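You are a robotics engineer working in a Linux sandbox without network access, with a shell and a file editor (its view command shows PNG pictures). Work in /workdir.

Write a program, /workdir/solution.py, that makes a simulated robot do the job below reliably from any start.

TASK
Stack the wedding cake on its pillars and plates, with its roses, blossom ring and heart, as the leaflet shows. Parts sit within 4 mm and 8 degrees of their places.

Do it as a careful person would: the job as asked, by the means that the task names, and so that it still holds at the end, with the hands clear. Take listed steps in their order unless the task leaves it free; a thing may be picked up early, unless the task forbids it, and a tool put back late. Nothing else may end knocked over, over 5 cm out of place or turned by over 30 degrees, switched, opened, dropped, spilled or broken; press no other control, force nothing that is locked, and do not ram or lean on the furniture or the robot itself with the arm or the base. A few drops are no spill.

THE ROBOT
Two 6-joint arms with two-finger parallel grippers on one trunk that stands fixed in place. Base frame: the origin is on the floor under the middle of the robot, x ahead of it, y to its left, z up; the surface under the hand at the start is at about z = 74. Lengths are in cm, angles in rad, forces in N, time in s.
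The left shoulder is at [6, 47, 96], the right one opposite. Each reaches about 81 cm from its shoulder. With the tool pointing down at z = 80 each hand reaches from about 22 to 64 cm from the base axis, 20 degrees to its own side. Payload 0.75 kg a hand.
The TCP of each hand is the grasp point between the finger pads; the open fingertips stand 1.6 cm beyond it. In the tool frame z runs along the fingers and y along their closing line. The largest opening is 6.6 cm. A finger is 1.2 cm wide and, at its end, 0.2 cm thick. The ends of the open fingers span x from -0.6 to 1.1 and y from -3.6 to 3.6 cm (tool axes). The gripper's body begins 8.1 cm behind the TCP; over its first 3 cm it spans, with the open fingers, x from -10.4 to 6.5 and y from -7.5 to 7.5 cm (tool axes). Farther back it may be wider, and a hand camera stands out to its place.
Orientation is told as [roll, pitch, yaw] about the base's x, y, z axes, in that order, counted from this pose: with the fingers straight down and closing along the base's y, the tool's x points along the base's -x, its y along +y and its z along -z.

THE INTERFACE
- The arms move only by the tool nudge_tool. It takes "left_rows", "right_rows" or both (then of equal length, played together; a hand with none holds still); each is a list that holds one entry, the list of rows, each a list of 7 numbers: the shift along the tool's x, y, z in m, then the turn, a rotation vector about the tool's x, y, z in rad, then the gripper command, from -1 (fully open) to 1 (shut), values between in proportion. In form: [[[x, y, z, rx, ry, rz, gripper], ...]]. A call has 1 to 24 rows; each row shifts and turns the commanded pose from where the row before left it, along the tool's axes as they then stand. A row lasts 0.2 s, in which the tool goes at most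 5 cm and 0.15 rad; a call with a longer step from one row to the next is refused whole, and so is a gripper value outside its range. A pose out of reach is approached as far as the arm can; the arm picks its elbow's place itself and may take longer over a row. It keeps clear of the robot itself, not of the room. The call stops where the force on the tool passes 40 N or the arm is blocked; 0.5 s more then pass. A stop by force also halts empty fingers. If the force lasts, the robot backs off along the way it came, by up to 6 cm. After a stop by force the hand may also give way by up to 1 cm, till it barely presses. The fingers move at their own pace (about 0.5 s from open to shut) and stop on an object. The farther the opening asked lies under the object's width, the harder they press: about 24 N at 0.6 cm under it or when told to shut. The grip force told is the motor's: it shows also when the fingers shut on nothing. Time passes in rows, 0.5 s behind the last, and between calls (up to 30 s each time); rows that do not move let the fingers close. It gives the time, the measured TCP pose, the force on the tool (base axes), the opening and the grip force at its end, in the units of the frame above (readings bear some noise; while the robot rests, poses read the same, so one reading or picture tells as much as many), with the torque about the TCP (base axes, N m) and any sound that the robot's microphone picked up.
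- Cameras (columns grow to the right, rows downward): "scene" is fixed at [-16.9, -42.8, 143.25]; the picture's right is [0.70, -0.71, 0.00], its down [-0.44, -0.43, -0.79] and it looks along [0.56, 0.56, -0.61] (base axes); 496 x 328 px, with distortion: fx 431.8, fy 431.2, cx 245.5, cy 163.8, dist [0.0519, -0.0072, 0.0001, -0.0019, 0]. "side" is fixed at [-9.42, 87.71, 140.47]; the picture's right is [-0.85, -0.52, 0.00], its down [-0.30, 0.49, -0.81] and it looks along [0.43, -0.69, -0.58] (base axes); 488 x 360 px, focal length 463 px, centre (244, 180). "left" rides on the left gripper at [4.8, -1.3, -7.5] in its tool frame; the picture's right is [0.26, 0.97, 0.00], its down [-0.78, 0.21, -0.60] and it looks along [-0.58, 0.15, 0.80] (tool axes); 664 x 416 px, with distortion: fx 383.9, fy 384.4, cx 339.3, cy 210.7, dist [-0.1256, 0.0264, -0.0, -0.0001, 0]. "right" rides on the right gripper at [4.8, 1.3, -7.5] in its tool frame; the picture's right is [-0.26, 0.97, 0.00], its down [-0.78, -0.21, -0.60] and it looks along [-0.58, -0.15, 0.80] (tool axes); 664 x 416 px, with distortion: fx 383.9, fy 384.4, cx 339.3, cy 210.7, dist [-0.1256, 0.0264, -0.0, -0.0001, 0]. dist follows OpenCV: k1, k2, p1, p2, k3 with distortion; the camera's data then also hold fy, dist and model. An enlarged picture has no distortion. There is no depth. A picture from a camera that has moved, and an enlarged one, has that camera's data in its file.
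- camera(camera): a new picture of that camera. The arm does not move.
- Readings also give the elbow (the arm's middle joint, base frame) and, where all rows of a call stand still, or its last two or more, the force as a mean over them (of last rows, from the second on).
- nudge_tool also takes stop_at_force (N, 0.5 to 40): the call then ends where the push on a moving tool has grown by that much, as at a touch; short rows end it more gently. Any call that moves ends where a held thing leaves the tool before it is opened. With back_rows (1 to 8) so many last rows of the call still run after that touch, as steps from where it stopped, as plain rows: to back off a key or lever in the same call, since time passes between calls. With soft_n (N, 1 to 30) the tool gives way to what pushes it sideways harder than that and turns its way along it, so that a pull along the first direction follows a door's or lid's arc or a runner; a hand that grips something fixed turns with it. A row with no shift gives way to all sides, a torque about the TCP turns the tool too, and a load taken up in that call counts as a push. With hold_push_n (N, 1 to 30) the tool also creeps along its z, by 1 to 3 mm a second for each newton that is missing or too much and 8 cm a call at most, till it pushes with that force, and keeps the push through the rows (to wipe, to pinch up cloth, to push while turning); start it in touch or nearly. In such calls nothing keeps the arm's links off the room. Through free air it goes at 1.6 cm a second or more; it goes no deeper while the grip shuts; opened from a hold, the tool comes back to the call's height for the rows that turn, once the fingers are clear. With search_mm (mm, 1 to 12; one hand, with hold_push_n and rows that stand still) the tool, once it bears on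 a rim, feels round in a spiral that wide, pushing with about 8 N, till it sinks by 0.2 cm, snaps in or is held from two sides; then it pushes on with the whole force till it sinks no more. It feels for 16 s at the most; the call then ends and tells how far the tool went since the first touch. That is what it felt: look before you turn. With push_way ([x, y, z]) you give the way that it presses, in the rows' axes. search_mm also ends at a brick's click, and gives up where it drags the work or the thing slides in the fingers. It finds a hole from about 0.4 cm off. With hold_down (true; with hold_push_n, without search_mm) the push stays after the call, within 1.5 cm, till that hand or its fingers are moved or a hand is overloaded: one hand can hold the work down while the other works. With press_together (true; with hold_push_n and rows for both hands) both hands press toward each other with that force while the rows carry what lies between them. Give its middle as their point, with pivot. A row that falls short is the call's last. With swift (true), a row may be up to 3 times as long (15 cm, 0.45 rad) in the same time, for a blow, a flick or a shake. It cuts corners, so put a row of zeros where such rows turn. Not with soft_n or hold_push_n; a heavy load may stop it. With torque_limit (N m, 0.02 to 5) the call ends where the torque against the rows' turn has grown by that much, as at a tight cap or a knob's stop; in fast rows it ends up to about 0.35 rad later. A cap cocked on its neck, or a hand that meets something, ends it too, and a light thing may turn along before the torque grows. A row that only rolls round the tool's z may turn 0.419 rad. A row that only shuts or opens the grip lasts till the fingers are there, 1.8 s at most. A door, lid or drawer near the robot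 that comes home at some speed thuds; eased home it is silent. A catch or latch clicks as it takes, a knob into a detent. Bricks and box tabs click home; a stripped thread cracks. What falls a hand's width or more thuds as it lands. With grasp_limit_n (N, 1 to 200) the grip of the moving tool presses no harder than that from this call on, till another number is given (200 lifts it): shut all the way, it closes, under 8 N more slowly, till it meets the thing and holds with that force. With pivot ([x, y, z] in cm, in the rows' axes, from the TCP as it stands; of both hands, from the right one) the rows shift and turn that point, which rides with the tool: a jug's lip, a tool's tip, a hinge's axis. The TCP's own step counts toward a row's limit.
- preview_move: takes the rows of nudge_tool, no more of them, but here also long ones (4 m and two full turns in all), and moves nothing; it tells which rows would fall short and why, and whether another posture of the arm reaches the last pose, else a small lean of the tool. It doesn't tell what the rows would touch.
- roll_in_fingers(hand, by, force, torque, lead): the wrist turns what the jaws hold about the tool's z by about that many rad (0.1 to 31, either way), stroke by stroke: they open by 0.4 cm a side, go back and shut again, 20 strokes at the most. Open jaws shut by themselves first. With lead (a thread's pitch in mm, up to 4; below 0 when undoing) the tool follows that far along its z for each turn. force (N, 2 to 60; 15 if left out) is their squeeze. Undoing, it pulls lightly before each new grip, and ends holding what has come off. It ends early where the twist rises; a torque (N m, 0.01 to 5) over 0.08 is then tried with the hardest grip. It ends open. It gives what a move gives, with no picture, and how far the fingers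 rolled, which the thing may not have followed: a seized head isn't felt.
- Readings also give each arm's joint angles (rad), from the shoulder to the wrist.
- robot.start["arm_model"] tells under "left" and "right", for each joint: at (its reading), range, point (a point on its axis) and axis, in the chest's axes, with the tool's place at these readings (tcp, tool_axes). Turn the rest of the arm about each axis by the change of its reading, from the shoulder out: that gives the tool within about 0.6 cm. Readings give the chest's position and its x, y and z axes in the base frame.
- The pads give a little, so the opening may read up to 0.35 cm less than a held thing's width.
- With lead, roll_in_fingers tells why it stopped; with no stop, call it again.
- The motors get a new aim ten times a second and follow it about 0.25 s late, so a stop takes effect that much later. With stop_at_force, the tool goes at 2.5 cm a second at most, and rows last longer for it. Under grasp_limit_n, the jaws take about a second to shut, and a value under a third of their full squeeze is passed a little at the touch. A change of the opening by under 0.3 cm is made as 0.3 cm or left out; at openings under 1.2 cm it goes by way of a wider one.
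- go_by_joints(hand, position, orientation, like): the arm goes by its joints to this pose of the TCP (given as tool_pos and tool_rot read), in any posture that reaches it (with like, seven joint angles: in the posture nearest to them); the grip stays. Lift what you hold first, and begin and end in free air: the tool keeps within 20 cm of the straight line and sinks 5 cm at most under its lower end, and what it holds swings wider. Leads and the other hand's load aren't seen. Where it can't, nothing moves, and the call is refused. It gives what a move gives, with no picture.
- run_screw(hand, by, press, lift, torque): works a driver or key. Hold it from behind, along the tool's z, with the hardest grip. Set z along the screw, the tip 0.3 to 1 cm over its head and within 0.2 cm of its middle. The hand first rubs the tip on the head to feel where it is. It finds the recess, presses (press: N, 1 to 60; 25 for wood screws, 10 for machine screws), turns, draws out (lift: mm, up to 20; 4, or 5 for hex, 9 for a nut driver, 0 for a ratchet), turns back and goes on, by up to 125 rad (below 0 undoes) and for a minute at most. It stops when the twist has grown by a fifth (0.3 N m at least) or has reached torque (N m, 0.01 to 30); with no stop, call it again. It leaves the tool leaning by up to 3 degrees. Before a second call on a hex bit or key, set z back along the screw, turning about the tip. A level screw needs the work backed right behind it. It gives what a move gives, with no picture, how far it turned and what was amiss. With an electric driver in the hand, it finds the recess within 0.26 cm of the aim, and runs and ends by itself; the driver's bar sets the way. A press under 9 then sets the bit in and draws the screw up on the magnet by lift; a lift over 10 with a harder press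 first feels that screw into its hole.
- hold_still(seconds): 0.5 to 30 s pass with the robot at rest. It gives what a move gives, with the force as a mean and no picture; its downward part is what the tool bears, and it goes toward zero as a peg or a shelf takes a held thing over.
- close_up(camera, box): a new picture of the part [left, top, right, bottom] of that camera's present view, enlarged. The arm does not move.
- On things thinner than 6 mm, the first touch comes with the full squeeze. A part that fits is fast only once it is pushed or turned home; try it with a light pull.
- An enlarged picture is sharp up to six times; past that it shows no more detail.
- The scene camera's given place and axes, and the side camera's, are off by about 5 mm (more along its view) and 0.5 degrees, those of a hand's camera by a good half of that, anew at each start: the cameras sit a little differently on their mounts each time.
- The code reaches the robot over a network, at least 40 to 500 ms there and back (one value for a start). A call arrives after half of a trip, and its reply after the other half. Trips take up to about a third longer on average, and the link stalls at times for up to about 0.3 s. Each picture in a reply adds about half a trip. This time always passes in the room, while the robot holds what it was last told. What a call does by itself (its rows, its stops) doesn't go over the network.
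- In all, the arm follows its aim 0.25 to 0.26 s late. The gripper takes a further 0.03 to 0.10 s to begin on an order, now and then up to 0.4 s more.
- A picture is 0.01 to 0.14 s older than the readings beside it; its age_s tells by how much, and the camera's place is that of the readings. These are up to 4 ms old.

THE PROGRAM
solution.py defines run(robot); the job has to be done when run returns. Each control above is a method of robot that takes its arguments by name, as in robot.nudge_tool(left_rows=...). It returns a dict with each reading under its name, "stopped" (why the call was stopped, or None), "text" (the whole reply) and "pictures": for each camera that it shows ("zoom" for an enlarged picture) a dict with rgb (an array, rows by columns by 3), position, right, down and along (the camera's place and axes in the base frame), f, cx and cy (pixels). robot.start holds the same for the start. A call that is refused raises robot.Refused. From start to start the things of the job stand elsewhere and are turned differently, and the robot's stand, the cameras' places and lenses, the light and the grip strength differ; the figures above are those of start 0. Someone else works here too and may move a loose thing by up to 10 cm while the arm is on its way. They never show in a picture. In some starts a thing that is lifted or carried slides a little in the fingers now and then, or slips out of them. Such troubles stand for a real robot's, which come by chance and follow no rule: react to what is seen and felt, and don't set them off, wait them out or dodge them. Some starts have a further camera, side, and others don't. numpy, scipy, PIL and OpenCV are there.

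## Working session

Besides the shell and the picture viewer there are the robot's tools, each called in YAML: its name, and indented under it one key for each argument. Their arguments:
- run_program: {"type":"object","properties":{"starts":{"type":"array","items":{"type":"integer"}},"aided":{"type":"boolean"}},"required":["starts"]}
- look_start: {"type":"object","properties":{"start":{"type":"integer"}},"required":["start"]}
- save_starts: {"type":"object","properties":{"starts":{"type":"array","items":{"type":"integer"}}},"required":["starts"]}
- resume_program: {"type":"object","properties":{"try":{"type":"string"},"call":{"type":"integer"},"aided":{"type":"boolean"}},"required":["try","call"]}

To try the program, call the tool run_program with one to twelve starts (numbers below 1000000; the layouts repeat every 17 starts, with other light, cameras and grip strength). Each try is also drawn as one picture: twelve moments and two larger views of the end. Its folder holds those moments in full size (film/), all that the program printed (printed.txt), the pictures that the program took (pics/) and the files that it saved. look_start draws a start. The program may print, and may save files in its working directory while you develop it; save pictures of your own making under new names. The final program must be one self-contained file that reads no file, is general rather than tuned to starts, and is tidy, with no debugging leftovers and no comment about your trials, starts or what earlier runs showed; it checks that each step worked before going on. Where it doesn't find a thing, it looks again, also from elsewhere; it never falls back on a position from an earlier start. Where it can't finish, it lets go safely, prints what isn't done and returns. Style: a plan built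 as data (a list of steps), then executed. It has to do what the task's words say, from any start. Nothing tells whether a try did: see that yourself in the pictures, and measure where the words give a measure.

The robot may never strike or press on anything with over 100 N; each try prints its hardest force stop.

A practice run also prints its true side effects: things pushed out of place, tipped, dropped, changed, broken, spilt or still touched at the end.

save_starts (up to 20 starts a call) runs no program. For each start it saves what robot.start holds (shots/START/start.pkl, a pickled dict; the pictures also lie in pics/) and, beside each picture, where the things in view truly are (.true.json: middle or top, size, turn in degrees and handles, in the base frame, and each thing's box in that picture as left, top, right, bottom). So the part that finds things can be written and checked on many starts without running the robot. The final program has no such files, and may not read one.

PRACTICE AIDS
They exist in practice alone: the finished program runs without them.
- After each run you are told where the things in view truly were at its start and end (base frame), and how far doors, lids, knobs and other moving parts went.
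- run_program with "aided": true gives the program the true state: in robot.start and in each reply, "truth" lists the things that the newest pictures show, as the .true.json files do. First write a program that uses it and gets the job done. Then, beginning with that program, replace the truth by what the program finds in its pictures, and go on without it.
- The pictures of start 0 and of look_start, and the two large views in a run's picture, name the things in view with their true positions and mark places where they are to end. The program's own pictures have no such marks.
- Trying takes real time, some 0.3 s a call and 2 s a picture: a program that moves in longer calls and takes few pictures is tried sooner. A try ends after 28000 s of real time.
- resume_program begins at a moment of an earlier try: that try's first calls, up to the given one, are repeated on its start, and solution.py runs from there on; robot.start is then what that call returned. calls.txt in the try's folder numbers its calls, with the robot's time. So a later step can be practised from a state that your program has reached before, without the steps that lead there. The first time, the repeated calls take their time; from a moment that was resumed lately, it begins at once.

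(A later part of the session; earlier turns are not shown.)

```bash
cd /workdir; tail -n 22 src/f_arm.py; cat src/i_grasp.py
```

```text
        self.loosen(0.5)
        for attempt in range(6):
            path = [self.joints(shifted(tool, -back * way)) for back in (0.6, 0.85, 0.6, 0.35, 0.15, 0)]
            self.follow(path, learn=1.5 / (2 + attempt))
            miss = carry(self.tool(), point) - carry(tool, point)
            if np.linalg.norm(miss - 0.7 * (miss @ way) * way) < tolerance + 0.015 * attempt:
                break

    def set_opening(self, opening, force=200):
        self.grip = float(np.clip(1 - 2 * opening / WIDE_OPEN, -1, 1))
        self.send([[0] * 6 + [self.grip]] * 2, grasp_limit_n=force)

    def frame_around(self, centre, radius):
        """The box of the camera's picture that holds this ball."""
        height, width = self.lens["rgb"].shape[:2]
        local = carry(inverse(self.tool() @ self.calibration.mount()), centre)
        flat = local[:2] / max(local[2], 1.0)
        bend = 1 + self.lens["dist"][0] * (flat @ flat) + self.lens["dist"][1] * (flat @ flat) ** 2
        share = np.clip(2 * radius * self.lens["f"] / max(local[2], 1.0) / height, 0.2, 1)
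        half = share * np.array([width, height]) / 2
        middle = np.clip(flat * bend * self.lens["f"] + [self.lens["cx"], self.lens["cy"]], half, [width, height] - half)
        return np.round(np.r_[middle - half, middle + half]).astype(int).tolist()


# ---------------------------------------------------------------- the plan, and the choice of arm and grasp

AROUND = 24
SYMMETRY = {"large": 4, "small": 4, "middle": 4, "top": 4, "heart": 2}


@dataclass(eq=False)
class Step:
    """Parts of one kind go to these spots of their support, at this height, and sink in by this depth."""
    name: str
    kind: str
    support: str
    spots: np.ndarray
    height: float
    depth: float
    any_turn: bool = False

    @property
    def order(self):
        """In how many turns about its axis a part may sit."""
        return AROUND if self.any_turn else SYMMETRY.get(self.kind, AROUND)


MIDDLE = np.zeros((1, 2))
PLAN = [
    Step("the pink roses", "pink", "bottom", CUPS, CUP_RIM - STEM, STEM),
    Step("the lower red rose", "red", "bottom", MIDDLE, HEIGHT["bottom"] - STEM, STEM),
    Step("the long pillars", "long", "bottom", PEGS["bottom"], ICING["bottom"], 0.94),
    Step("the large plate", "large", "bottom", MIDDLE, ICING["bottom"] + HEIGHT["long"] - PLATE_FEET, PLATE_FEET),
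    Step("the middle tier", "middle", "large", MIDDLE, PLATE_FACE, HEIGHT["large"] - PLATE_FACE),
    Step("the upper red rose", "red", "middle", MIDDLE, HEIGHT["middle"] - STEM, STEM),
    Step("the short pillars", "short", "middle", PEGS["middle"], ICING["middle"], 0.94),
    Step("the small plate", "small", "middle", MIDDLE, ICING["middle"] + HEIGHT["short"] - PLATE_FEET, PLATE_FEET),
    Step("the top tier", "top", "small", MIDDLE, PLATE_FACE, HEIGHT["small"] - PLATE_FACE),
    Step("the blossom ring", "ring", "top", MIDDLE, ICING["top"], HEIGHT["top"] - ICING["top"]),
    Step("the heart", "heart", "top", MIDDLE, HEIGHT["top"] - STEM, STEM),
]

HOLDS = {  # the pads' height on the part, its width there, the first and every how many directions serve, a cost
    "pink": [(2.3, 2.65, 0, 1, 0)], "red": [(2.6, 3.1, 0, 1, 0)],
    "long": [(5.0, 1.8, 0, 1, 0), (3.8, 1.8, 0, 1, 0.3)], "short": [(3.4, 1.8, 0, 1, 0), (2.6, 1.8, 0, 1, 0.3)],
    "large": [(2.2, 1.42, 0, 6, 0)], "small": [(2.2, 1.42, 0, 6, 0)],
    "middle": [(HEIGHT["middle"] - 0.85, 1.58, 0, 1, 0)], "top": [(HEIGHT["top"] - 0.85, 1.58, 0, 1, 0)],
    "ring": [(0.72, 3.76, 0, 1, 0)], "heart": [(3.3, 0.58, 0, 12, 0), (3.9, 4.2, 6, 12, 0.6), (1.35, 1.34, 0, 1, 2)]}
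TILTS = np.radians([0, 15, 30, 42, 54, 66, 78, 90, 120, 150])
STABLE_LEANS = {"pink": [56, 110], "red": [56, 110], "heart": [95], "long": [0, 90], "short": [0, 90]}
STAND_OFF, HOVER = 4.0, 1.5


@dataclass
class Handling:
    """Which arm takes a part, at which tool pose in the part's frame, and to which spot."""
    arm: Arm
    part: Thing
    grasp: np.ndarray
    width: float
    gap: float
    spot: int


def grasps(kind):
    """Tool poses in a part's frame, their costs and whether the part's sides suit, by hold, tilt, roll and direction."""
    hold, tilt, roll, direction = np.meshgrid(range(len(HOLDS[kind])), TILTS, (0, np.pi), range(AROUND), indexing="ij")
    height, _, first, every, cost = np.moveaxis(np.array(HOLDS[kind])[hold], -1, 0)
    turn = tool_turn(direction * 2 * np.pi / AROUND, tilt, roll)
    cost = np.where((tilt > 0) | (roll == 0), cost + 0.7 * (tilt - 0.55) ** 2 + 0.2 * roll, np.inf)
    return frame(height[..., None] * UP - turn @ PAD, turn), cost, direction % every == first


def working_costs(arm, room, tools, opening, rise, costs, care=1.0):
    """Adds what it costs an arm to come to these tool poses along its fingers and to rise from them."""
    stages = [tools, tools @ frame([0, 0, -STAND_OFF]), shifted(tools, rise * UP), tools @ frame([0, 0, -1.5])]
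    costs = costs + np.mean([awkwardness(arm.calibration.joints(stage), care) for stage in stages], 0)
    for stage in stages:
        free = np.isfinite(costs)
        if free.any():
            spare = room.clearance(arm.hand, stage[free], opening)
            costs[free] += np.where(spare > 0.04, 1.5 * ramp(spare, 0.7, 0) ** 2, np.inf)
    return costs


def hold_costs(arm, room, kind, pose, gap, rise, any_turn=False):
    """What each grasp costs at a part's pose, with the jaws this much wider than the part."""
    tools, costs, suits = grasps(kind)
    costs = np.where(suits | any_turn, costs, np.inf)
    return np.array([working_costs(arm, room, pose @ tools[k], hold[1] + gap, rise, costs[k] / 2)
                     for k, hold in enumerate(HOLDS[kind])])


def seat_costs(arm, room, step, seat):
    """What each grasp costs at a seat, with the part turned in the best of the ways in which it may sit."""
    costs = hold_costs(arm, room, step.kind, seat, 0.9, step.depth + HOVER, step.any_turn)
    if step.kind == "heart":  # by its collar it can be moved, but not set in
        costs[-1] = np.inf
    costs = costs.reshape(*costs.shape[:-1], step.order, -1).min(-2)
    if step.kind == "top":  # its square hole is not seen before it is lifted
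        costs[:] = costs.max(-1, keepdims=True)
    return np.tile(costs, step.order)


def grazing(kind, pose):
    """The pose by which a part's grasps are tried; the fingertips may touch down beside a lying heart."""
    return shifted(pose, 0.6 * (kind == "heart" and lean_of(pose) > 1.2) * UP)


def same_poses(part):
    """The poses in which a part's model fills the same room, with a round part's y level."""
    if part.kind in SYMMETRY:
        poses = [part.pose]
    else:
        poses = [pointing(part.place, part.pose[:3, 2])]
    if part.kind in ("long", "short"):
        poses.append(pointing(carry(part.pose, HEIGHT[part.kind] * UP), -part.pose[:3, 2]))
    elif part.kind == "heart":
        poses.append(part.pose @ standing((0, 0, 0), np.pi))
    return [pose for pose in poses if pose[2, 2] > -0.6] or poses


def choose_handling(bench, step, parts, seats):
    """Pairs parts with seats (given by spot) so that all is easiest, and gives the pair to do first, or None.

    Without seats it gives the easiest way to pick up one of the parts.
    """
    options = {}
    for arm in bench.arms.values():
        room, clear = bench.room(arm, alone=True), bench.room(arm, without=parts, alone=True)
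        places = {spot: seat_costs(arm, clear, step, seat) for spot, seat in seats.items()} or {None: 0.0}
        spare_reach = 0.03 * np.linalg.norm(bench.cake.place - SHOULDER[arm.hand]) * (len(parts) > len(seats) > 0)
        for index, part in enumerate(parts):
            for pose, gap in itertools.product(same_poses(part), (1.6, 0.9)):
                picks = hold_costs(arm, room, step.kind, grazing(step.kind, pose), gap, 3.0) + (1.6 - gap) - spare_reach
                for spot, place in places.items():
                    total = picks + place
                    best = np.unravel_index(total.argmin(), total.shape)
                    if total[best] < options.get((index, spot), [np.inf])[0]:
                        handling = Handling(arm, part, grasps(step.kind)[0][best], HOLDS[step.kind][best[0]][1], gap, spot)
                        options[index, spot] = total[best], 2 * picks[best] - total[best], handling, pose
    spots = list(seats) or [None]
    table = [[options.get((index, spot), [50])[0] for spot in spots] for index in range(len(parts))]
    pairs = [(index, spots[column]) for index, column in zip(*linear_sum_assignment(table))]
    feasible = [options[pair] for pair in pairs if pair in options]
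    if not feasible:
        return None
    *_, handling, pose = min(feasible, key=lambda option: option[1])
    handling.part.pose = pose
    return handling


def onward_test(bench, step, seats):
    """A function that tells for resting poses of a part whether a hand could take it from there to one of the seats."""
    def test(poses):
        onward = np.zeros(len(poses), bool)
        for arm, room, holds, width in ways:
            tools = np.array([grazing(step.kind, pose) for pose in poses])[:, None] @ holds
            tried = (tools[..., 2, 2] < -0.5) & (abs(tools[..., 2, 1]) < 0.3) & ~onward[:, None]
            if tried.any():
                costs = working_costs(arm, room, tools[tried], width + 1.6, 3.0, np.zeros(tried.sum()))
                onward[tried.nonzero()[0][costs < 2.0]] = True
        return onward

    ways = []
    for arm in bench.arms.values():
        room, (tools, _, suits) = bench.room(arm, alone=True), grasps(step.kind)
        usable = suits & np.isfinite([seat_costs(arm, room, step, seat) for seat in seats]).any(0)
        ways += [(arm, room, tools[k][usable[k]], hold[1]) for k, hold in enumerate(HOLDS[step.kind])]
    return test


def parking(bench, arm, onward):
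    """A tool pose that lays the held part on a free spot, if it can be, on one from which it can go on; or None."""
    def test(some):
        extra = working_costs(arm, room, tools[some], arm.opening + 1.0, 4.0, np.zeros(len(some)))
        free = np.isfinite(extra)
        if free.any():
            extra[free] += 3 * ~onward(poses[some][free])
        return extra

    part, room, floor = arm.held, bench.room(arm, alone=True), floor_under(bench.things)
    spots = bench.cake.place[:2] + np.mgrid[-22:14:2.0, -46:47:2.0].reshape(2, -1).T
    radius = np.linalg.norm(part.shape.corners[:, :2], axis=1).max() if part.kind in LARGE else part.shape.radius
    around = spots[:, None] + np.vstack([circle(share * (radius + 1), 12, share) for share in (0.2, 0.65, 1)])
    heights = floor(around[:, :24].reshape(-1, 2)).reshape(len(spots), -1)
    free = (np.ptp(heights, axis=1) < 0.1) & (heights[:, 0] < TRAY_TOP + 0.1)
    free &= room.gaps(np.dstack([around, np.tile(heights[:, :1] + 0.6, 36)])).min(1) > 0.55
    spots, order = np.c_[spots, heights[:, 0] + 0.2][free], 4 if part.kind in LARGE else 12
    rests = np.array([turn for spin in np.pi / 2 + np.arange(order) * 2 * np.pi / order
                      for turn in turns(STABLE_LEANS.get(part.kind, [0]), 12, spin=spin)])
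    feet = np.c_[(rests @ part.shape.centre)[:, :2], (part.shape.corners @ rests[:, 2].T).min(0)]
    poses = frame(thinned(spots, 80)[:, None] - feet, rests).reshape(-1, 4, 4)
    tools = poses @ inverse(part.pose)
    costs = awkwardness(arm.calibration.joints(tools)) + 0.03 * abs(poses[:, 1, 3]) - poses[:, 2, 2] + tools[:, 2, 2]
    best = first_fit(costs + 0.6 * abs(poses[:, 2, 0]) * (part.kind == "heart"), test, most=1200)
    return None if best is None else tools[best]
```

```bash
cd /workdir; cat src/j_job.py src/k_run.py
```

```text
# ---------------------------------------------------------------- the job

FIRM_GRIP, GENTLE_GRIP = 200, 15
SETBACKS = 14
AIMS = (0.0, 0.0, 0.13, -0.13)  # along the watching hand's line of sight, where the cameras are least sure


def nearest_turn(seat, pose, order):
    """The seat, turned about its axis toward the pose in steps that look the same (any turn, for a round part)."""
    yaw = yaw_of(inverse(seat) @ pose)
    return seat @ standing((0, 0, 0), yaw if order == AROUND else yaw - wrapped(yaw, 2 * np.pi / order))


class Job(Bench):
    """Carries out the steps of the plan."""

    def seat(self, step, spot, near=None):
        """A part's pose when it is in place, turned like a pose near it; a plate's lies over the pillars as they stand."""
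        support = next(thing for thing in self.stacked() if thing.kind == step.support)
        seat = standing(carry(support.pose, [*step.spots[spot], step.height]), yaw_of(support.pose))
        tops = [carry(thing.pose, HEIGHT[thing.kind] * UP) for thing in self.things
                if thing.seat and thing.kind in ("long", "short") and thing.seat[0].support == step.support]
        if step.kind in ("large", "small") and len(tops) == 4:
            seat[:2, 3] = np.mean(tops, 0)[:2]
        if step.kind == "heart":
            seat = standing(seat[:3, 3], np.pi / 2 + wrapped(yaw_of(self.cake.pose), np.pi / 2))
        return seat if near is None else nearest_turn(seat, near, step.order)

    def measure(self, views, parts=(), slide=0.0):
        """Fits these parts and what is stacked to the views; the bottom tier is the anchor."""
        loose = [thing for thing in self.stacked()[1:] if thing.kind in PLAIN_EDGES and thing not in parts]
        for thing in loose:
            thing.expect(spread([0.07, 0.07, 0.03], [0.008, 0.008, 0.02]), self.seat(*thing.seat, thing.pose))
        fit(views, [self.cake, *loose, *parts], self.things, [*loose, *parts], slide=slide)

    def watch(self, handling, step):
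        """The other hand's picture of the seat."""
        watcher, seat = handling.arm.other, self.seat(step, handling.spot)
        return self.look(watcher, carry(seat, step.depth * UP), 3.0 + SHAPES[step.kind].radius)

    def observe(self, handling, step, earlier=()):
        """Measures the held part over its seat with both cameras. Returns the views and the part's seat."""
        arm, part = handling.arm, handling.part
        arm.other.loosen(0.0)
        views = [*earlier, self.watch(handling, step), self.look(arm)]
        usual, before = part.score, part.pose
        self.measure(views, [part.expect(spread(0.1, 0.04))], slide=0.0 if earlier else 0.3)
        if part.score < 0.75 * usual:
            fitted, part.pose, views = (part.pose, part.score), before, views[-2:]
            self.regain(views, part)
            if part.score < 0.85 * usual:
                part.pose, part.score = fitted
        return views, self.seat(step, handling.spot, arm.tool() @ part.pose)

    def regain(self, views, part):
        """Finds how a part lies in the fingers, where it may have slid or swung."""
        loosely, start = spread([0.3, 0.12, 0.3], [0.04, 0.12, 0.05]), part.pose
        self.measure(views, [part.expect(loosely)], slide=0.8)
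        swings = [frame(PAD, about(1, angle)) @ frame(-PAD) @ start for angle in (0.2, -0.2, 0.45, -0.45)]
        fit_from([part.pose, *swings], views, part, self.things, loosely, slide=0.8)
        if part.kind in LARGE:
            turn_to_fit(views, part, self.things, 7)
        self.measure(views, [part.expect(loosely)], slide=0.3)

    def vantages(self, arm, step, seat):
        """Two tool poses from which the other hand sees the held part over its seat; the better one comes last."""
        watcher, hover = arm.other, shifted(seat, (step.depth + 0.5) * UP) @ inverse(arm.held.pose)
        entry = carry(seat, (step.depth + 0.25) * UP)
        points = entry + ring_at(PEGS[step.support] @ seat[:2, :2].T if step.kind in ("large", "small") else circle(0.3, 3), 0.0)
        bodies = [(thing.shape, thing.pose) for thing in self.things if not thing.holder]
        bodies += [*arm_bodies(arm.hand, hover, arm.opening), (arm.held.shape, shifted(seat, (step.depth + HOVER) * UP))]
        screens = Room(bodies)
        room = Room(bodies + [body for shift in ([0, 0, 2.5], [0, 0, -step.depth - 0.5], -STAND_OFF * hover[:3, 2])
                              for body in arm_bodies(arm.hand, shifted(hover, shift), arm.opening + 1.6)])
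        distances = np.array([14, 18, 24]) + (3 if step.kind in LARGE else 0)
        tools = gazes(watcher, entry - (step.depth > 2) * UP, distances, (6, 15, 27, 42), aims=(0.25, 0.5))
        tools = tools[sight_lines(watcher, tools, entry[None] + (HOVER + 1.0) * UP).any((1, 2))]
        known = np.eye(3) / 80 ** 2 + 0.3 * insight(sight_lines(arm, hover[None], points))[0]
        main, learnt = best_gaze(watcher, room, screens, tools, points, known)
        if main is None:
            raise Trouble(f"the {watcher.hand} hand has nowhere to watch from")
        if step.kind == "top":
            points = points + (HOVER - 0.4) * UP
            tools = gazes(watcher, points[0], (13, 16, 20), (-33, -25), aims=(0.25, 0.5))
        else:
            sights = unit(carry(np.r_[[main], tools], watcher.calibration.mount()[None, :3, 3])[:, 0] - entry)
            tools = tools[sights[1:] @ sights[0] < 0.9]
        second, _ = best_gaze(watcher, room, screens, tools, points, known + learnt)
        return [main] if second is None else [second, main]

    def hover_pose(self, handling, step):
        """The easiest of the tool poses that hold the part, as it lies in the fingers, over its seat."""
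        arm, order = handling.arm, step.order
        seat = self.seat(step, handling.spot, arm.tool() @ arm.held.pose)
        tools = seat @ standing((0, 0, 0), np.arange(order) * 2 * np.pi / order) @ inverse(arm.held.pose)
        room = self.room(arm, alone=True, without=[arm.held])
        costs = working_costs(arm, room, tools, arm.opening + 0.9, step.depth + HOVER, np.zeros(order))
        if not np.isfinite(costs).any():
            nearly = shifted(tools, 0.35 * UP)
            costs = working_costs(arm, room, nearly, arm.opening + 0.6, step.depth + HOVER - 0.35, np.zeros(order), care=0.6)
        if not np.isfinite(costs).any():
            raise Trouble(f"the {arm.hand} arm cannot bring the part to its place")
        hovers = shifted(tools, (step.depth + HOVER) * UP)
        efforts = abs(np.nan_to_num(arm.calibration.joints(hovers)) - arm.q).max(1)
        return hovers[(costs + 0.1 * efforts + 0.6 * efforts.clip(0, 0.3)).argmin()]

    def pick(self, handling):
        """Looks at the part from close by, takes it and lifts it."""
        arm, part = handling.arm, handling.part
        back = frame([0, 0, -STAND_OFF])
        self.open_to(arm, min(handling.width + 1.6, WIDE_OPEN))
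        self.travel(arm, arm.calibration.joints(part.pose @ handling.grasp @ back))
        believed, view = part.place, self.look(arm)
        arm.slack.info = Slack().info
        level = lean_of(part.pose) < 0.03
        part.expect(spread([0.5, 0.5, 0.05], [0.01, 0.01, 0.05]) if level else spread([0.4, 0.4, 0.1], 0.04))
        fit([view], [part], self.things, [part], slide=0.8)
        if not shows([view], part, self.things) and all(np.linalg.norm(believed - place) > 0.7 for place in self.searched):
            raise Lost(part, believed)
        if handling.gap < 1.6:
            arm.set_opening(handling.width + handling.gap)
        tool = part.pose @ handling.grasp
        spare = self.room(arm, without=[part], alone=True).clearance(arm.hand, tool[None], arm.opening)[0]
        tool = shifted(tool, np.clip(-spare, 0, 0.9 if part.kind == "heart" else 0.3) * UP)
        arm.settle(tool @ frame([0, 0, -2.0]), PAD, tool[:3, 2], tolerance=0.12)
        arm.glide(tool, step=0.4)
        arm.set_opening(0, FIRM_GRIP if part.kind in LARGE else GENTLE_GRIP)
        if abs(arm.opening - handling.width) > 0.55 or arm.opening < 0.25:
            arm.set_opening(handling.width + handling.gap)
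            arm.glide(tool @ back)
            raise Lost(part, believed)
        part.origin, part.pose = part.pose, inverse(arm.tool()) @ part.pose
        part.pose[1, 3] = inverse(handling.grasp)[1, 3]
        part.holder, arm.held = arm.hand, part
        arm.glide(shifted(arm.tool(), 3.0 * UP), step=0.5)

    def bring(self, handling, step):
        """Carries the held part over its seat and finds how it lies in the fingers. Returns the views of it."""
        arm, watcher, views, sought = handling.arm, handling.arm.other, [], False
        for _ in range(5):
            hover = self.hover_pose(handling, step)
            if views and apart(arm.tool(), hover) < 3.0:
                return views
            self.travel(arm, arm.calibration.joints(hover))
            views = []
            for tool in self.vantages(arm, step, self.seat(step, handling.spot, hover @ arm.held.pose)):
                if apart(watcher.tool(), tool) > 1.5:
                    self.travel(watcher, watcher.calibration.joints(tool))
                views.append(self.watch(handling, step))
            views.append(self.look(arm))
            self.regain(views, handling.part)
            if not (sought or self.stack_shows()):
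                self.find_stack(watcher)
                views, sought = [], True
        raise Trouble(f"a part for {step.name} does not keep still in the fingers")

    def line_up(self, handling, step, views, aim):
        """Holds the part upright just over its seat, as both cameras see it. Tells whether that came about."""
        arm, part = handling.arm, handling.part
        seat = self.seat(step, handling.spot, arm.tool() @ part.pose)
        offset = aim * unit((seat[:3, 3] - views[-2].eye) * [1, 1, 0]) + (step.depth + 0.55) * UP
        for attempt in range(5):
            arm.settle(shifted(seat, offset) @ inverse(part.pose), part.place, -UP)
            views, seat = self.observe(handling, step, views[:1])
            miss = twist_between(shifted(seat, offset), arm.tool() @ part.pose)
            if np.linalg.norm(miss[:2]) < 0.1 + 0.02 * attempt and np.linalg.norm(miss[3:]) < 0.04 + 0.008 * attempt:
                return True
        return False

    def lower(self, handling, step):
        """Lowers the part straight into its seat, and lifts it again if it meets a rim. Tells whether it went in."""
        arm, part = handling.arm, handling.part
        seat = self.seat(step, handling.spot)
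        for height in [step.depth - 0.8] * (step.depth > 1.5) + [0.05, -0.15]:
            arm.glide(shifted(arm.tool(), (seat[2, 3] + height - carry(arm.tool(), part.place)[2]) * UP), step=0.25)
            _, seat = self.observe(handling, step)
            miss = twist_between(seat, arm.tool() @ part.pose)
            if miss[2] > step.depth - 0.3 or np.linalg.norm(miss[:2]) > 0.6 or np.linalg.norm(miss[3:]) > 0.17:
                arm.glide(shifted(arm.tool(), (step.depth + HOVER - miss[2]) * UP), step=0.4)
                return False
            if miss[2] < 0.3:
                break
        return True

    def let_go(self, arm):
        """Opens the fingers as far as there is room for, and draws them back."""
        part, tool = arm.held, arm.tool()
        roomy = self.room(arm).clearance(arm.hand, tool[None], arm.opening + 1.8)[0] > 0.3
        part.pose, part.holder, arm.held = tool @ part.pose, None, None
        arm.set_opening(arm.opening + (1.8 if roomy else 1.0))
        arm.glide(tool @ frame([0, 0, -STAND_OFF]), step=0.5)

    def check(self, step, spot, part, views):
        """Marks a part as stacked if the views show it in its seat."""
        guesses = [self.seat(step, spot, part.pose), part.pose]
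        self.measure(views, [part.expect(spread(0.15, 0.05))], slide=0.3)
        fit_from(guesses, views, part, self.things, spread(0.1, 0.05))
        if not shows(views, part, self.things):
            raise Lost(part, part.place)
        miss = twist_between(part.pose, self.seat(step, spot, part.pose))
        if np.linalg.norm(miss[:3]) < 0.36 and np.linalg.norm(miss[3:]) < 0.125:
            part.seat = step, spot

    def place(self, handling, step):
        """Brings the held part into its seat and lets go. Returns both hands' views of it."""
        for aim in AIMS:
            if self.line_up(handling, step, self.bring(handling, step), aim) and self.lower(handling, step):
                self.let_go(handling.arm)
                handling.arm.other.loosen(0.0)
                return [self.watch(handling, step), self.look(handling.arm)]
        raise Trouble(f"a part of {step.name} would not go into its seat")

    def free_spots(self, step):
        return [spot for spot in range(len(step.spots)) if all(thing.seat != (step, spot) for thing in self.things)]

    def free_seats(self, step):
        return {spot: self.seat(step, spot) for spot in self.free_spots(step)}

    def advance(self, step):
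        """Brings one more part of this step to its place, or nearer to it; one that lies on the cake goes first."""
        parts = [thing for thing in self.things if thing.kind == step.kind and not thing.seat]
        on_cake = [part for part in parts if part.middle[2] > TABLE + ICING["bottom"]]
        if not parts:
            raise Trouble(f"a part for {step.name} was not found")
        way, handling = step, choose_handling(self, step, on_cake or parts, self.free_seats(step))
        if handling is None and step.kind == "heart" and not on_cake:  # once it stands there, it can be turned
            way = replace(step, any_turn=True)
            handling = choose_handling(self, way, parts, self.free_seats(step))
        handling = handling or choose_handling(self, step, on_cake or parts, {})
        if handling is None:
            raise Trouble(f"no hand can take a part for {step.name}")
        self.open_to(handling.arm.other, WIDE_OPEN)
        self.pick(handling)
        if handling.spot is None:
            self.set_down(handling.arm)
        self.check(step, handling.spot, handling.part, self.place(handling, way))

    def set_down(self, arm):
        """Lays the held part on a free spot, or back where it was; it then has to be found again."""
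        part = arm.held
        step = next(step for step in PLAN if step.kind == part.kind and self.free_spots(step))
        onward = onward_test(self, replace(step, any_turn=step.kind == "heart"), self.free_seats(step).values())
        tool = parking(self, arm, onward)
        if tool is None:
            tool = shifted(part.origin, 0.2 * UP) @ inverse(part.pose)
        self.travel(arm, arm.calibration.joints(shifted(tool, 4 * UP)))
        arm.settle(shifted(tool, 1.5 * UP), PAD, -UP, tolerance=0.2)
        arm.glide(tool, step=0.3)
        self.let_go(arm)
        raise Lost(part, part.place)

    def recover(self, trouble):
        """Frees the hands, and looks for what is not where it was believed to be."""
        if isinstance(trouble, Lost):
            self.things = [thing for thing in self.things if thing is not trouble.part]
            self.searched.append(trouble.place)
        for arm in self.arms.values():
            if arm.held:
                self.set_down(arm)
        self.rest()
        if isinstance(trouble, Lost):
            self.look_around(trouble.place)
        if self.missing() or not isinstance(trouble, Lost):
            self.look_everywhere()

    def execute(self, plan):
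        """Does the steps in their order, each till all its parts are seen to be in place."""
        goes, trouble = 0, Trouble("not all parts were found") if self.missing() else None
        for step in plan:
            while self.free_spots(step):
                goes += 1
                if goes > len(self.stacked()) + SETBACKS:
                    raise trouble or Trouble(f"a part of {step.name} does not sit as it should")
                try:
                    if trouble:
                        self.recover(trouble)
                        trouble = None
                    self.advance(step)
                except (Trouble, self.robot.Refused, ValueError) as error:
                    trouble = error

    def withdraw(self):
        """Puts down what a hand still holds, and takes the hands away."""
        for arm in self.arms.values():
            with suppress(Trouble):
                if arm.held:
                    self.set_down(arm)
        with suppress(Trouble):
            self.rest()


def run(robot):
    job = Job(robot)
    try:
        job.survey()
        job.execute(PLAN)
    except (Trouble, robot.Refused, ValueError) as trouble:
        print(f"Stopped, as {trouble}. Not done:", ", ".join(step.name for step in PLAN if job.free_spots(step)))
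    job.withdraw()
```

```bash
cd /workdir; cat src/h_bench.py; cat dev_job.py
```

```text
# ---------------------------------------------------------------- the robot and what it knows

LOW_THINGS = blocks((18, 90, -70, 90, TABLE, TABLE + 9.5))


def thinned(items, count):
    """At most so many of the items, picked evenly but in no regular pattern."""
    return items[np.argsort(np.arange(len(items)) * 0.618034 % 1)[:count]]


class Bench:
    """Both arms, the things that have been found, and the ways to look at them."""

    def __init__(self, robot):
        self.robot = robot
        self.arms = {hand: Arm(robot, hand) for hand in HANDS}
        for hand, arm in self.arms.items():
            arm.other = self.arms[OTHER[hand]]
        self.searched = []
        self.forget_all()

    def forget_all(self):
        for hand, arm in self.arms.items():
            arm.calibration = Calibration(hand, arm.calibration.given_mount)
        self.things, self.cake, self.doubt = [], None, (0.12, 0.003)
        self.unknown = [(LOW_THINGS, frame())]

    def stacked(self):
        return [self.cake] + [thing for thing in self.things if thing.seat]

    def room(self, arm, without=(), alone=False, seen=False):
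        """What this arm has to keep clear of; alone leaves out the other arm, seen what has not been looked at."""
        other = arm.other
        bodies = [(thing.shape, thing.pose) for thing in self.things if not thing.holder and thing not in without]
        if not alone:
            bodies += arm_bodies(other.hand, other.tool(), other.opening)
            bodies += [(other.held.shape, other.tool() @ other.held.pose)] if other.held else []
        return Room(bodies if seen else bodies + self.unknown)

    def travel(self, arm, goal):
        """Goes to these joint readings; the other arm makes way if it has to and is free."""
        other, room = arm.other, self.room(arm)
        gaps = [space.clearance(arm.hand, arm.calibration.tool(goal)[None], arm.opening, arm.held)[0]
                for space in (room, self.room(arm, alone=True))]
        path = find_route(arm, room, arm.q, goal) if gaps[0] > min(gaps[1] - 0.01, 1.5) else None
        if path is None and not other.held and abs(other.q - REST).max() > 0.1:
            self.travel(other, REST)
            path = find_route(arm, self.room(arm), arm.q, goal)
        if path is None:
            raise Trouble(f"the {arm.hand} arm has no clear way")
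        arm.slack = Slack(*self.doubt)
        arm.follow(paced(path, 1.3 if arm.held else 2.2), learn=0.4)

    def open_to(self, arm, opening):
        """Sets an empty hand's opening, where there is room for that."""
        if abs(arm.opening - opening) > 0.3:
            if opening > arm.opening and self.room(arm).clearance(arm.hand, arm.tool()[None], opening)[0] < 0.8:
                self.travel(arm, REST)
            arm.set_opening(opening)

    def rest(self):
        """Takes both arms out of the way, the one that is nearer its own side first."""
        for arm in sorted(self.arms.values(), key=lambda arm: abs(arm.tool()[1, 3] - SHOULDER[arm.hand][1])):
            self.travel(arm, REST)
            if not arm.held:
                self.open_to(arm, WIDE_OPEN)

    def look(self, arm, centre=None, radius=None):
        """A picture from this hand, enlarged around the centre if one is given."""
        whole = [0, 0, *arm.lens["rgb"].shape[1::-1]]
        reply = self.robot.close_up(camera=arm.hand, box=whole if centre is None else arm.frame_around(centre, radius))
        picture = reply["pictures"]["zoom"]
        balance = white_balance(picture["rgb"]) if arm.balance is None else arm.balance
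        return View(arm.hand, picture, {hand: each.posture() for hand, each in self.arms.items()}, balance)

    def look_from(self, arm, tool):
        self.travel(arm, arm.calibration.joints(tool))
        return self.look(arm)

    def find_cake(self):
        """Finds roughly where the bottom tier is, and returns the view that shows it."""
        for hand, x, y in (("left", 27, 12), ("right", 27, -2), ("left", 23, 26), ("left", 34, 8), ("right", 25, -20)):
            view = self.look_from(self.arms[hand], frame([x, y, 105], tool_turn(0, 0.05)))
            found = spot_cake(view)
            if found:
                self.cake = Thing("bottom", found[0]).expect(spread([3, 3, 0.01], [0.001, 0.001, 0.1]))
                self.things.append(self.cake)
                behind = shifted(standing(self.cake.place), [11, 0, 0])
                self.unknown += [(SHAPES["leaflet"], shifted(behind, [0, y, 0])) for y in (-18, 10)]
                return view
        raise Trouble("the bottom tier was not found")

    def confirm_cake(self, view):
        """Takes an earlier picture of the bottom tier again, to see that it still stands there."""
        arm = self.arms[view.hand]
        self.travel(arm, view.postures[view.hand].q)
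        view.refresh()
        then, now = spot_cake(view), spot_cake(self.look(arm))
        if not (then and now) or np.linalg.norm((then[0] - now[0])[:3, 3]) > 0.6:
            raise Trouble("the bottom tier has been moved")

    def calibrate(self, arm, count=5):
        """Looks at the bottom tier from the postures that tell most about this arm's errors."""
        room, top = self.room(arm, alone=True), self.cake.place + 6.5 * UP
        tools = thinned(gazes(arm, top, (22, 27, 32), (42, 58, 75), aims=(0.35, 0.5)), 400)
        marks = sight_lines(arm, tools, carry(self.cake.pose, CAKE_MARKS)).any(-1).sum(1)
        usable = (marks > 6) & (room.clearance(arm.hand, tools, arm.opening) > 2.2)
        tools, marks = tools[usable], marks[usable]
        postures = arm.calibration.joints(tools)
        slopes = np.array([np.c_[sum(arm.calibration.sensitivity(q)), np.eye(6)[:, [0, 1, 5]]] for q in postures])
        infos = np.swapaxes(slopes, 1, 2) @ Slack().info @ slopes
        known, sightings = np.diag(np.r_[Calibration.SPREAD, 3, 3, 0.1] ** -2.0), []
        merits = 0.3 * marks - awkwardness(postures)
        for _ in range(min(2 * count, len(tools))):
            best = (merits + np.linalg.slogdet(known + infos)[1] - 0.25 * abs(postures - arm.q).max(1)).argmax()
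            merits[best] = -np.inf
            view = self.look_from(arm, tools[best])
            found = spot_cake(view)
            if found and np.linalg.norm(found[0][:3, 3] - self.cake.place) < 9:
                arm.balance = view.balance if arm.balance is None else arm.balance
                known, sightings = known + infos[best], sightings + [(view, *found[1:])]
            if len(sightings) == count:
                break
        if len(sightings) < 3:
            raise Trouble(f"the {arm.hand} hand's camera does not find the bottom tier")
        views = [view for view, *_ in sightings]
        calibrate_on_marks(sightings, self.cake)
        fit(views, [self.cake], loose=[] if self.cake.seen else [self.cake], calibrate=True, slide=0.9,
            reach=(0.4, 0.3, 0.2))
        return views

    def scan(self, arm, points, count, earlier=(), distances=(24, 30)):
        """Pictures that, with the earlier ones, show these points from several sides."""
        aims = points[np.linspace(0, len(points) - 1, min(len(points), 9)).astype(int)]
        tools = np.vstack([gazes(arm, aim, distances, (55, 75), headings=10, aims=(0.3, 0.5)) for aim in aims])
        tools = thinned(tools, 900)
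        room, screens = self.room(arm, alone=True), self.room(arm, alone=True, seen=True)
        known, views = np.tile(np.eye(3) / 60 ** 2, (len(points), 1, 1)), []
        for view in earlier:
            shown = view.inside(*view.project(points)) & ~view.hidden(points, self.things)
            known += insight(unit(points - view.eye) / 30 * shown[:, None])
        for _ in range(count if len(tools) else 0):
            tool, learnt = best_gaze(arm, room, screens, tools, points, known)
            if tool is not None:
                views.append(self.look_from(arm, tool))
                known, tools = known + learnt, tools[np.linalg.norm(tools - tool, axis=(1, 2)) > 3]
        return views

    def ground(self, hand):
        """Points over the part of the table where this arm's parts may be."""
        x, y = (grid.ravel() for grid in np.meshgrid(np.arange(-17, 21, 3.3), np.arange(0, 50, 3.3)))
        points = self.cake.place + np.c_[x, SIDE[hand] * y, np.full(len(x), 2.0)]
        return points[(np.hypot(x, y) > 12) & (points[:, 0] > 19.5) & ((x < 14) | (y > 16))]

    def table_box(self, height):
        x, y, _ = self.cake.place
        return [18.5, y - 56, TABLE + 0.2], [x + 24, y + 58, TABLE + height]

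    def find_furniture(self, views, kinds):
        """Finds the trays or the leaflet, each on its side of the cake."""
        volume = Volume(views, *self.table_box(1.2), 0.4, [self.cake])
        for kind in kinds:
            side = SIDE.get(kind.split()[0], 0)
            found = proposals(volume, kind, floor_under([]), 2 if side else 1)
            found = [pose for _, pose in found if side * (pose[1, 3] - self.cake.place[1]) >= 0]
            if not found:
                raise Trouble(f"the {kind} was not found")
            thing = Thing(kind, found[0]).expect(spread([1, 1, 0.01], [0.001, 0.001, 0.06]))
            self.things.append(thing)
            fit(views, [thing], self.things, [thing], reach=(0.8, 0.5, 0.3), steady=True)

    def missing(self):
        kinds = list(PARTS)
        for thing in self.things:
            if thing.kind in kinds:
                kinds.remove(thing.kind)
        return kinds

    def nearest_arm(self, place):
        return min(self.arms.values(), key=lambda arm: np.linalg.norm(place - SHOULDER[arm.hand]))

    def gather(self, views, box, grounds):
        """Finds the missing parts in the views, and adds closer views and ones from elsewhere as long as it has to."""
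        for least in (0.78, 0.7, 0.55):
            found, doubtful = find_parts(views, self.things, self.missing(), box, least)
            self.things += found
            if not self.missing() or least < 0.6:
                return
            for thing in doubtful:
                points = thing.middle + ring_at(circle(1.2, 4), 1.2)
                views += self.scan(self.nearest_arm(thing.place), points, 3, distances=(17, 21))
            for hand, points in grounds.items() if len(doubtful) < len(self.missing()) or least < 0.75 else ():
                views += self.scan(self.arms[hand], points, 3, views, distances=(20, 26))

    def landmarks(self):
        """The things with edges that are plain enough to set the views right by."""
        return [thing for thing in self.things if thing.kind not in ("leaflet", "pink", "red", "heart") and not thing.holder]

    def map_table(self):
        """Calibrates the arms and finds everything on the table."""
        first, views = self.find_cake(), []
        for hand, arm in self.arms.items():
            views += self.calibrate(arm)
            views += self.scan(arm, self.ground(hand), 8)
        self.confirm_cake(first)
        self.find_furniture(views, (*TRAYS, "leaflet"))
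        fit(views, self.landmarks(), self.things, self.landmarks(), reach=(0.8, 0.5, 0.3, 0.2, 0.12), calibrate=True)
        self.unknown = self.unknown[:1]
        self.gather(views, self.table_box(7.2), {hand: self.ground(hand) for hand in HANDS})
        for thing in self.landmarks():
            if thing.kind in PARTS:
                resting(thing, floor_under(self.things))
        fit(views, self.landmarks(), self.things, self.landmarks(), reach=(0.25, 0.15, 0.1), calibrate=True)
        self.unknown, self.doubt = [], (0.25, 0.007)

    def survey(self):
        """Maps the table, from the beginning again if that goes wrong."""
        for _ in range(2):
            try:
                return self.map_table()
            except Trouble:
                self.rest()
                self.forget_all()
        self.map_table()

    def stack_shows(self):
        """Whether the last fit found the stack where it is believed to be."""
        scores, seen = np.array([(thing.score, thing.seen) for thing in self.stacked() if thing.kind in PLAIN_EDGES]).T
        return scores @ seen > 0.42 * seen.sum()

    def find_stack(self, arm):
        """Finds the bottom tier where it has been moved to, with what is stacked on it."""
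        x, y, _ = self.cake.place
        top = max(thing.place[2] + HEIGHT[thing.kind] for thing in self.stacked())
        self.unknown = [(LOW_THINGS, frame()), (Shape([lathe([(19, TABLE), (19, top)], "dark", (x, y), step=100)]), frame())]
        self.rest()
        views = self.scan(arm, self.cake.place + ring_at(circle(13, 8), 2.0), 6, distances=(30, 38, 46))
        volume = Volume(views, [x - 24, y - 24, TABLE + 0.2], [x + 24, y + 24, TABLE + 7], 0.4, [])
        found = max(candidates(volume, views, [], "bottom", 2), key=lambda thing: thing.score, default=None)
        if found is None:
            raise Trouble("the bottom tier was not found")
        fit(views, [found], loose=[found.expect(spread([1, 1, 0.01], [0.001, 0.001, 0.1]), standing(
            [*found.place[:2], TABLE], yaw_of(found.pose)))], reach=(0.5, 0.3, 0.2, 0.12))
        turn = wrapped(yaw_of(found.pose) - yaw_of(self.cake.pose), np.pi / 2)
        move = standing([*found.place[:2], TABLE], yaw_of(self.cake.pose) + turn) @ inverse(self.cake.pose)
        for thing in self.stacked():
            thing.pose = move @ thing.pose
        self.unknown = []

    def recheck(self, views):
        """Sets the views right by the things that they show, and forgets the loose parts that are not there."""
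        fit(views, self.landmarks(), self.things, reach=(0.6, 0.35, 0.2, 0.12))
        for part in [thing for thing in self.things if thing.kind in PARTS and not thing.seat]:
            some = views_of(part, views, self.things, 6)
            if sum(view.inside(*view.project(part.middle), 40) for view in some) > 2:
                fit(some, [part], self.things, [resting(part, floor_under(self.things))], steady=True)
                if not shows(some, part, self.things):
                    self.things.remove(part)

    def look_around(self, place):
        """Looks for the missing parts near this place."""
        self.unknown, arm = [(LOW_THINGS, frame())], self.nearest_arm(place)
        spots = place[:2] + np.vstack([circle(radius, count) for radius, count in ((3, 5), (7, 10), (11, 14))])
        points = np.c_[spots, floor_under(self.things)(spots) + 1.5][spots[:, 0] > 19.5]
        low, high = self.table_box(7.2)
        views = self.scan(arm, points, 7)
        self.recheck(views)
        self.gather(views, (np.maximum(low, place - [14, 14, 99]), np.minimum(high, place + [14, 14, 99])), {arm.hand: points})
        self.unknown = []

    def look_everywhere(self):
        """Finds the trays and all the loose parts anew, and the cake if it has been moved."""
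        self.unknown, grounds = [(LOW_THINGS, frame())], {hand: self.ground(hand) for hand in HANDS}
        views = [view for hand, arm in self.arms.items() for view in self.scan(arm, grounds[hand], 9)]
        self.things = self.stacked() + [thing for thing in self.things if thing.kind == "leaflet"]
        fit(views, self.landmarks(), self.things, reach=(0.5, 0.3, 0.2, 0.12))
        if not self.stack_shows():
            self.find_stack(self.nearest_arm(self.cake.place))
            self.unknown = [(LOW_THINGS, frame())]
        self.find_furniture(views, TRAYS)
        fit(views, self.landmarks(), self.things, self.things[-2:], reach=(0.5, 0.3, 0.2, 0.12))
        self.gather(views, self.table_box(7.2), grounds)
        self.unknown = []


# ---- dev
import pickle,time,resource,traceback,copy,gzip
LOG=[];FITS=[];np.set_printoptions(precision=2,suppress=True,linewidth=200);NOTE=open('notes.txt','w')
def note(*a): print(len(LOG),*a,file=NOTE,flush=True)
def slim(r):
    r={a:b for a,b in r.items() if a!='text'}
    if r.get('pictures'): r['pictures']={c:{a:(b if a!='rgb' else b.shape) for a,b in p.items()} for c,p in r['pictures'].items()}
    return r
class Rec:
    def __init__(s,robot): s._r=robot;s.start=robot.start;s.Refused=robot.Refused;LOG.append(('start',{},slim(robot.start)))
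    def __getattr__(s,n):
        def f(**k):
            r=getattr(s._r,n)(**k);LOG.append((n,k,slim(r)))
            if r.get('stopped') or r.get('sound'): note('STOP',r.get('stopped'),r.get('sound'),r['text'][:200])
            return r
        return f
import sys,types
_m=sys.modules['core']=types.ModuleType('core')
for _c in(Thing,View,Slack,Posture,Calibration): _c.__module__='core';setattr(_m,_c.__name__,_c)
Thing.__getstate__=lambda s:{k:(v if k!='seat' or v is None else (v[0].name,v[1])) for k,v in s.__dict__.items() if k!='shape'}
View.__getstate__=lambda s:{k:v for k,v in s.__dict__.items() if k!='image'}
_vi=View.__init__
def vi(s,*a): _vi(s,*a);s.call=len(LOG)-1
View.__init__=vi
_fit=fit;WORK=[0]
def fit(views,things,scene=(),loose=(),**k):
    if WORK[0] and not k.get('steady'): FITS.append((len(LOG),pickle.dumps((views,things,scene,loose,k))))
    _fit(views,things,scene,loose,**k)
    if WORK[0] and not k.get('steady'): note('   fit#%d'%(len(FITS)-1),len(views),' '.join('%s %.2f/%d'%(t.kind[:3],t.score,t.seen) for t in things if t.seen>3 and(t is things[-1] or t.kind not in('long','short'))),'moved',things[-1].error()*[10,10,10,57,57,57],'slack',views[-1].postures[views[-1].hand].slack.twist*[10,10,10,57,57,57])
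def wrap(cls,name,before=None,after=None):
    g=getattr(cls,name)
    def f(s,*a,**k):
        if before: before(s,*a,**k)
        n=len(LOG);r=g(s,*a,**k)
        if after: after(s,r,len(LOG)-n,*a,**k)
        return r
    setattr(cls,name,f)
MM=[10,10,10,57,57,57]
wrap(Arm,'glide',after=lambda s,r,n,tool,**k:note('     glide',twist_between(s.tool(),tool)*MM))
wrap(Arm,'settle',after=lambda s,r,n,tool,p,*a,**k:note('     settle',n,(carry(s.tool(),p)-carry(tool,p))*10))
wrap(Arm,'set_opening',after=lambda s,r,n,o,*a:o==0 and note('  shut',round(s.opening,2)))
wrap(Job,'pick',before=lambda s,h:note('PICK',h.part.kind,h.arm.hand,h.part.place,'lean %.0f'%np.degrees(lean_of(h.part.pose)),'tilt %.0f'%np.degrees(np.arccos(min(1,-h.grasp[2,2]))),'up'*bool(h.grasp[2,0]>0.01),'spot',h.spot,'gap',h.gap))
wrap(Job,'observe',after=lambda s,r,n,h,st,*a:note('   observe %.2f'%h.part.score,twist_between(r[1],h.arm.tool()@h.part.pose)*MM))
def _rg(s,v,p): s._p=p.pose
wrap(Job,'regain',before=_rg,after=lambda s,r,n,v,p:note('  regain %.2f'%p.score,'slid',(carry(p.pose@inverse(s._p),PAD)-PAD)*10,twist_between(s._p,p.pose)[3:]*57))
wrap(Job,'line_up',after=lambda s,r,n,*a:r or note('  NOT LINED UP'))
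wrap(Job,'lower',after=lambda s,r,n,*a:r or note('  JAM'))
def _rc(s,l):
    note('TROUBLE',l,*((l.place,'held' if l.part.holder else '') if isinstance(l,Lost) else ()),[f.name for f in traceback.extract_tb(l.__traceback__) if f.name!='f']);print('TROUBLE',len(LOG),str(l)[:60]);dump(s);isinstance(l,Trouble) or note(''.join(traceback.format_exception(l)))
wrap(Job,'recover',before=_rc,after=lambda s,r,n,l:note('FOUND',[(t.kind,t.place,round(lean_of(t.pose)*57)) for t in s.things[-2:]],'missing',s.missing()))
wrap(Job,'forget_all',before=lambda s:len(LOG)>1 and (note('RESURVEY',sys.exc_info()[1]),print('RESURVEY',sys.exc_info()[1])))
wrap(Job,'find_stack',before=lambda s,a:note('STACK MOVED?',s.cake.place),after=lambda s,r,n,a:note('STACK AT',s.cake.place,yaw_of(s.cake.pose)*57))
wrap(Job,'look_everywhere',before=lambda s:note('EVERYWHERE'))
wrap(Job,'set_down',before=lambda s,a:note('SET DOWN'))
def _sv(J,r,n):
    WORK[0]=1;note('SURVEY missing',J.missing(),J.cake.place,yaw_of(J.cake.pose)*57);pickle.dump((J.things,{h:(a.calibration,a.balance) for h,a in J.arms.items()}),open('survey.pkl','wb'))
wrap(Job,'survey',after=_sv)
JOB=[];wrap(Job,'__init__',after=lambda s,*a:JOB.append(s))
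wrap(Job,'check',after=lambda s,r,n,st,sp,p,v:note('  CHECK',bool(p.seat),'%.2f'%p.score,twist_between(s.seat(st,sp,p.pose),p.pose)*MM))
def dump(J):
    pickle.dump((LOG,FITS),gzip.open('log.pkl.gz','wb',1))
_run=run
def run(robot):
    t=time.time()
    try: _run(Rec(robot))
    except Exception as e: print(traceback.format_exc()[-500:]);note('EXC',traceback.format_exc())
    finally:
        J=JOB[-1];dump(J);print('stacked',len(J.stacked())-1,round(time.time()-t),'s cpu',round(time.process_time()),'MB',resource.getrusage(0).ru_maxrss//1000,'pics',[n for n,_,_ in LOG].count('close_up'))
```

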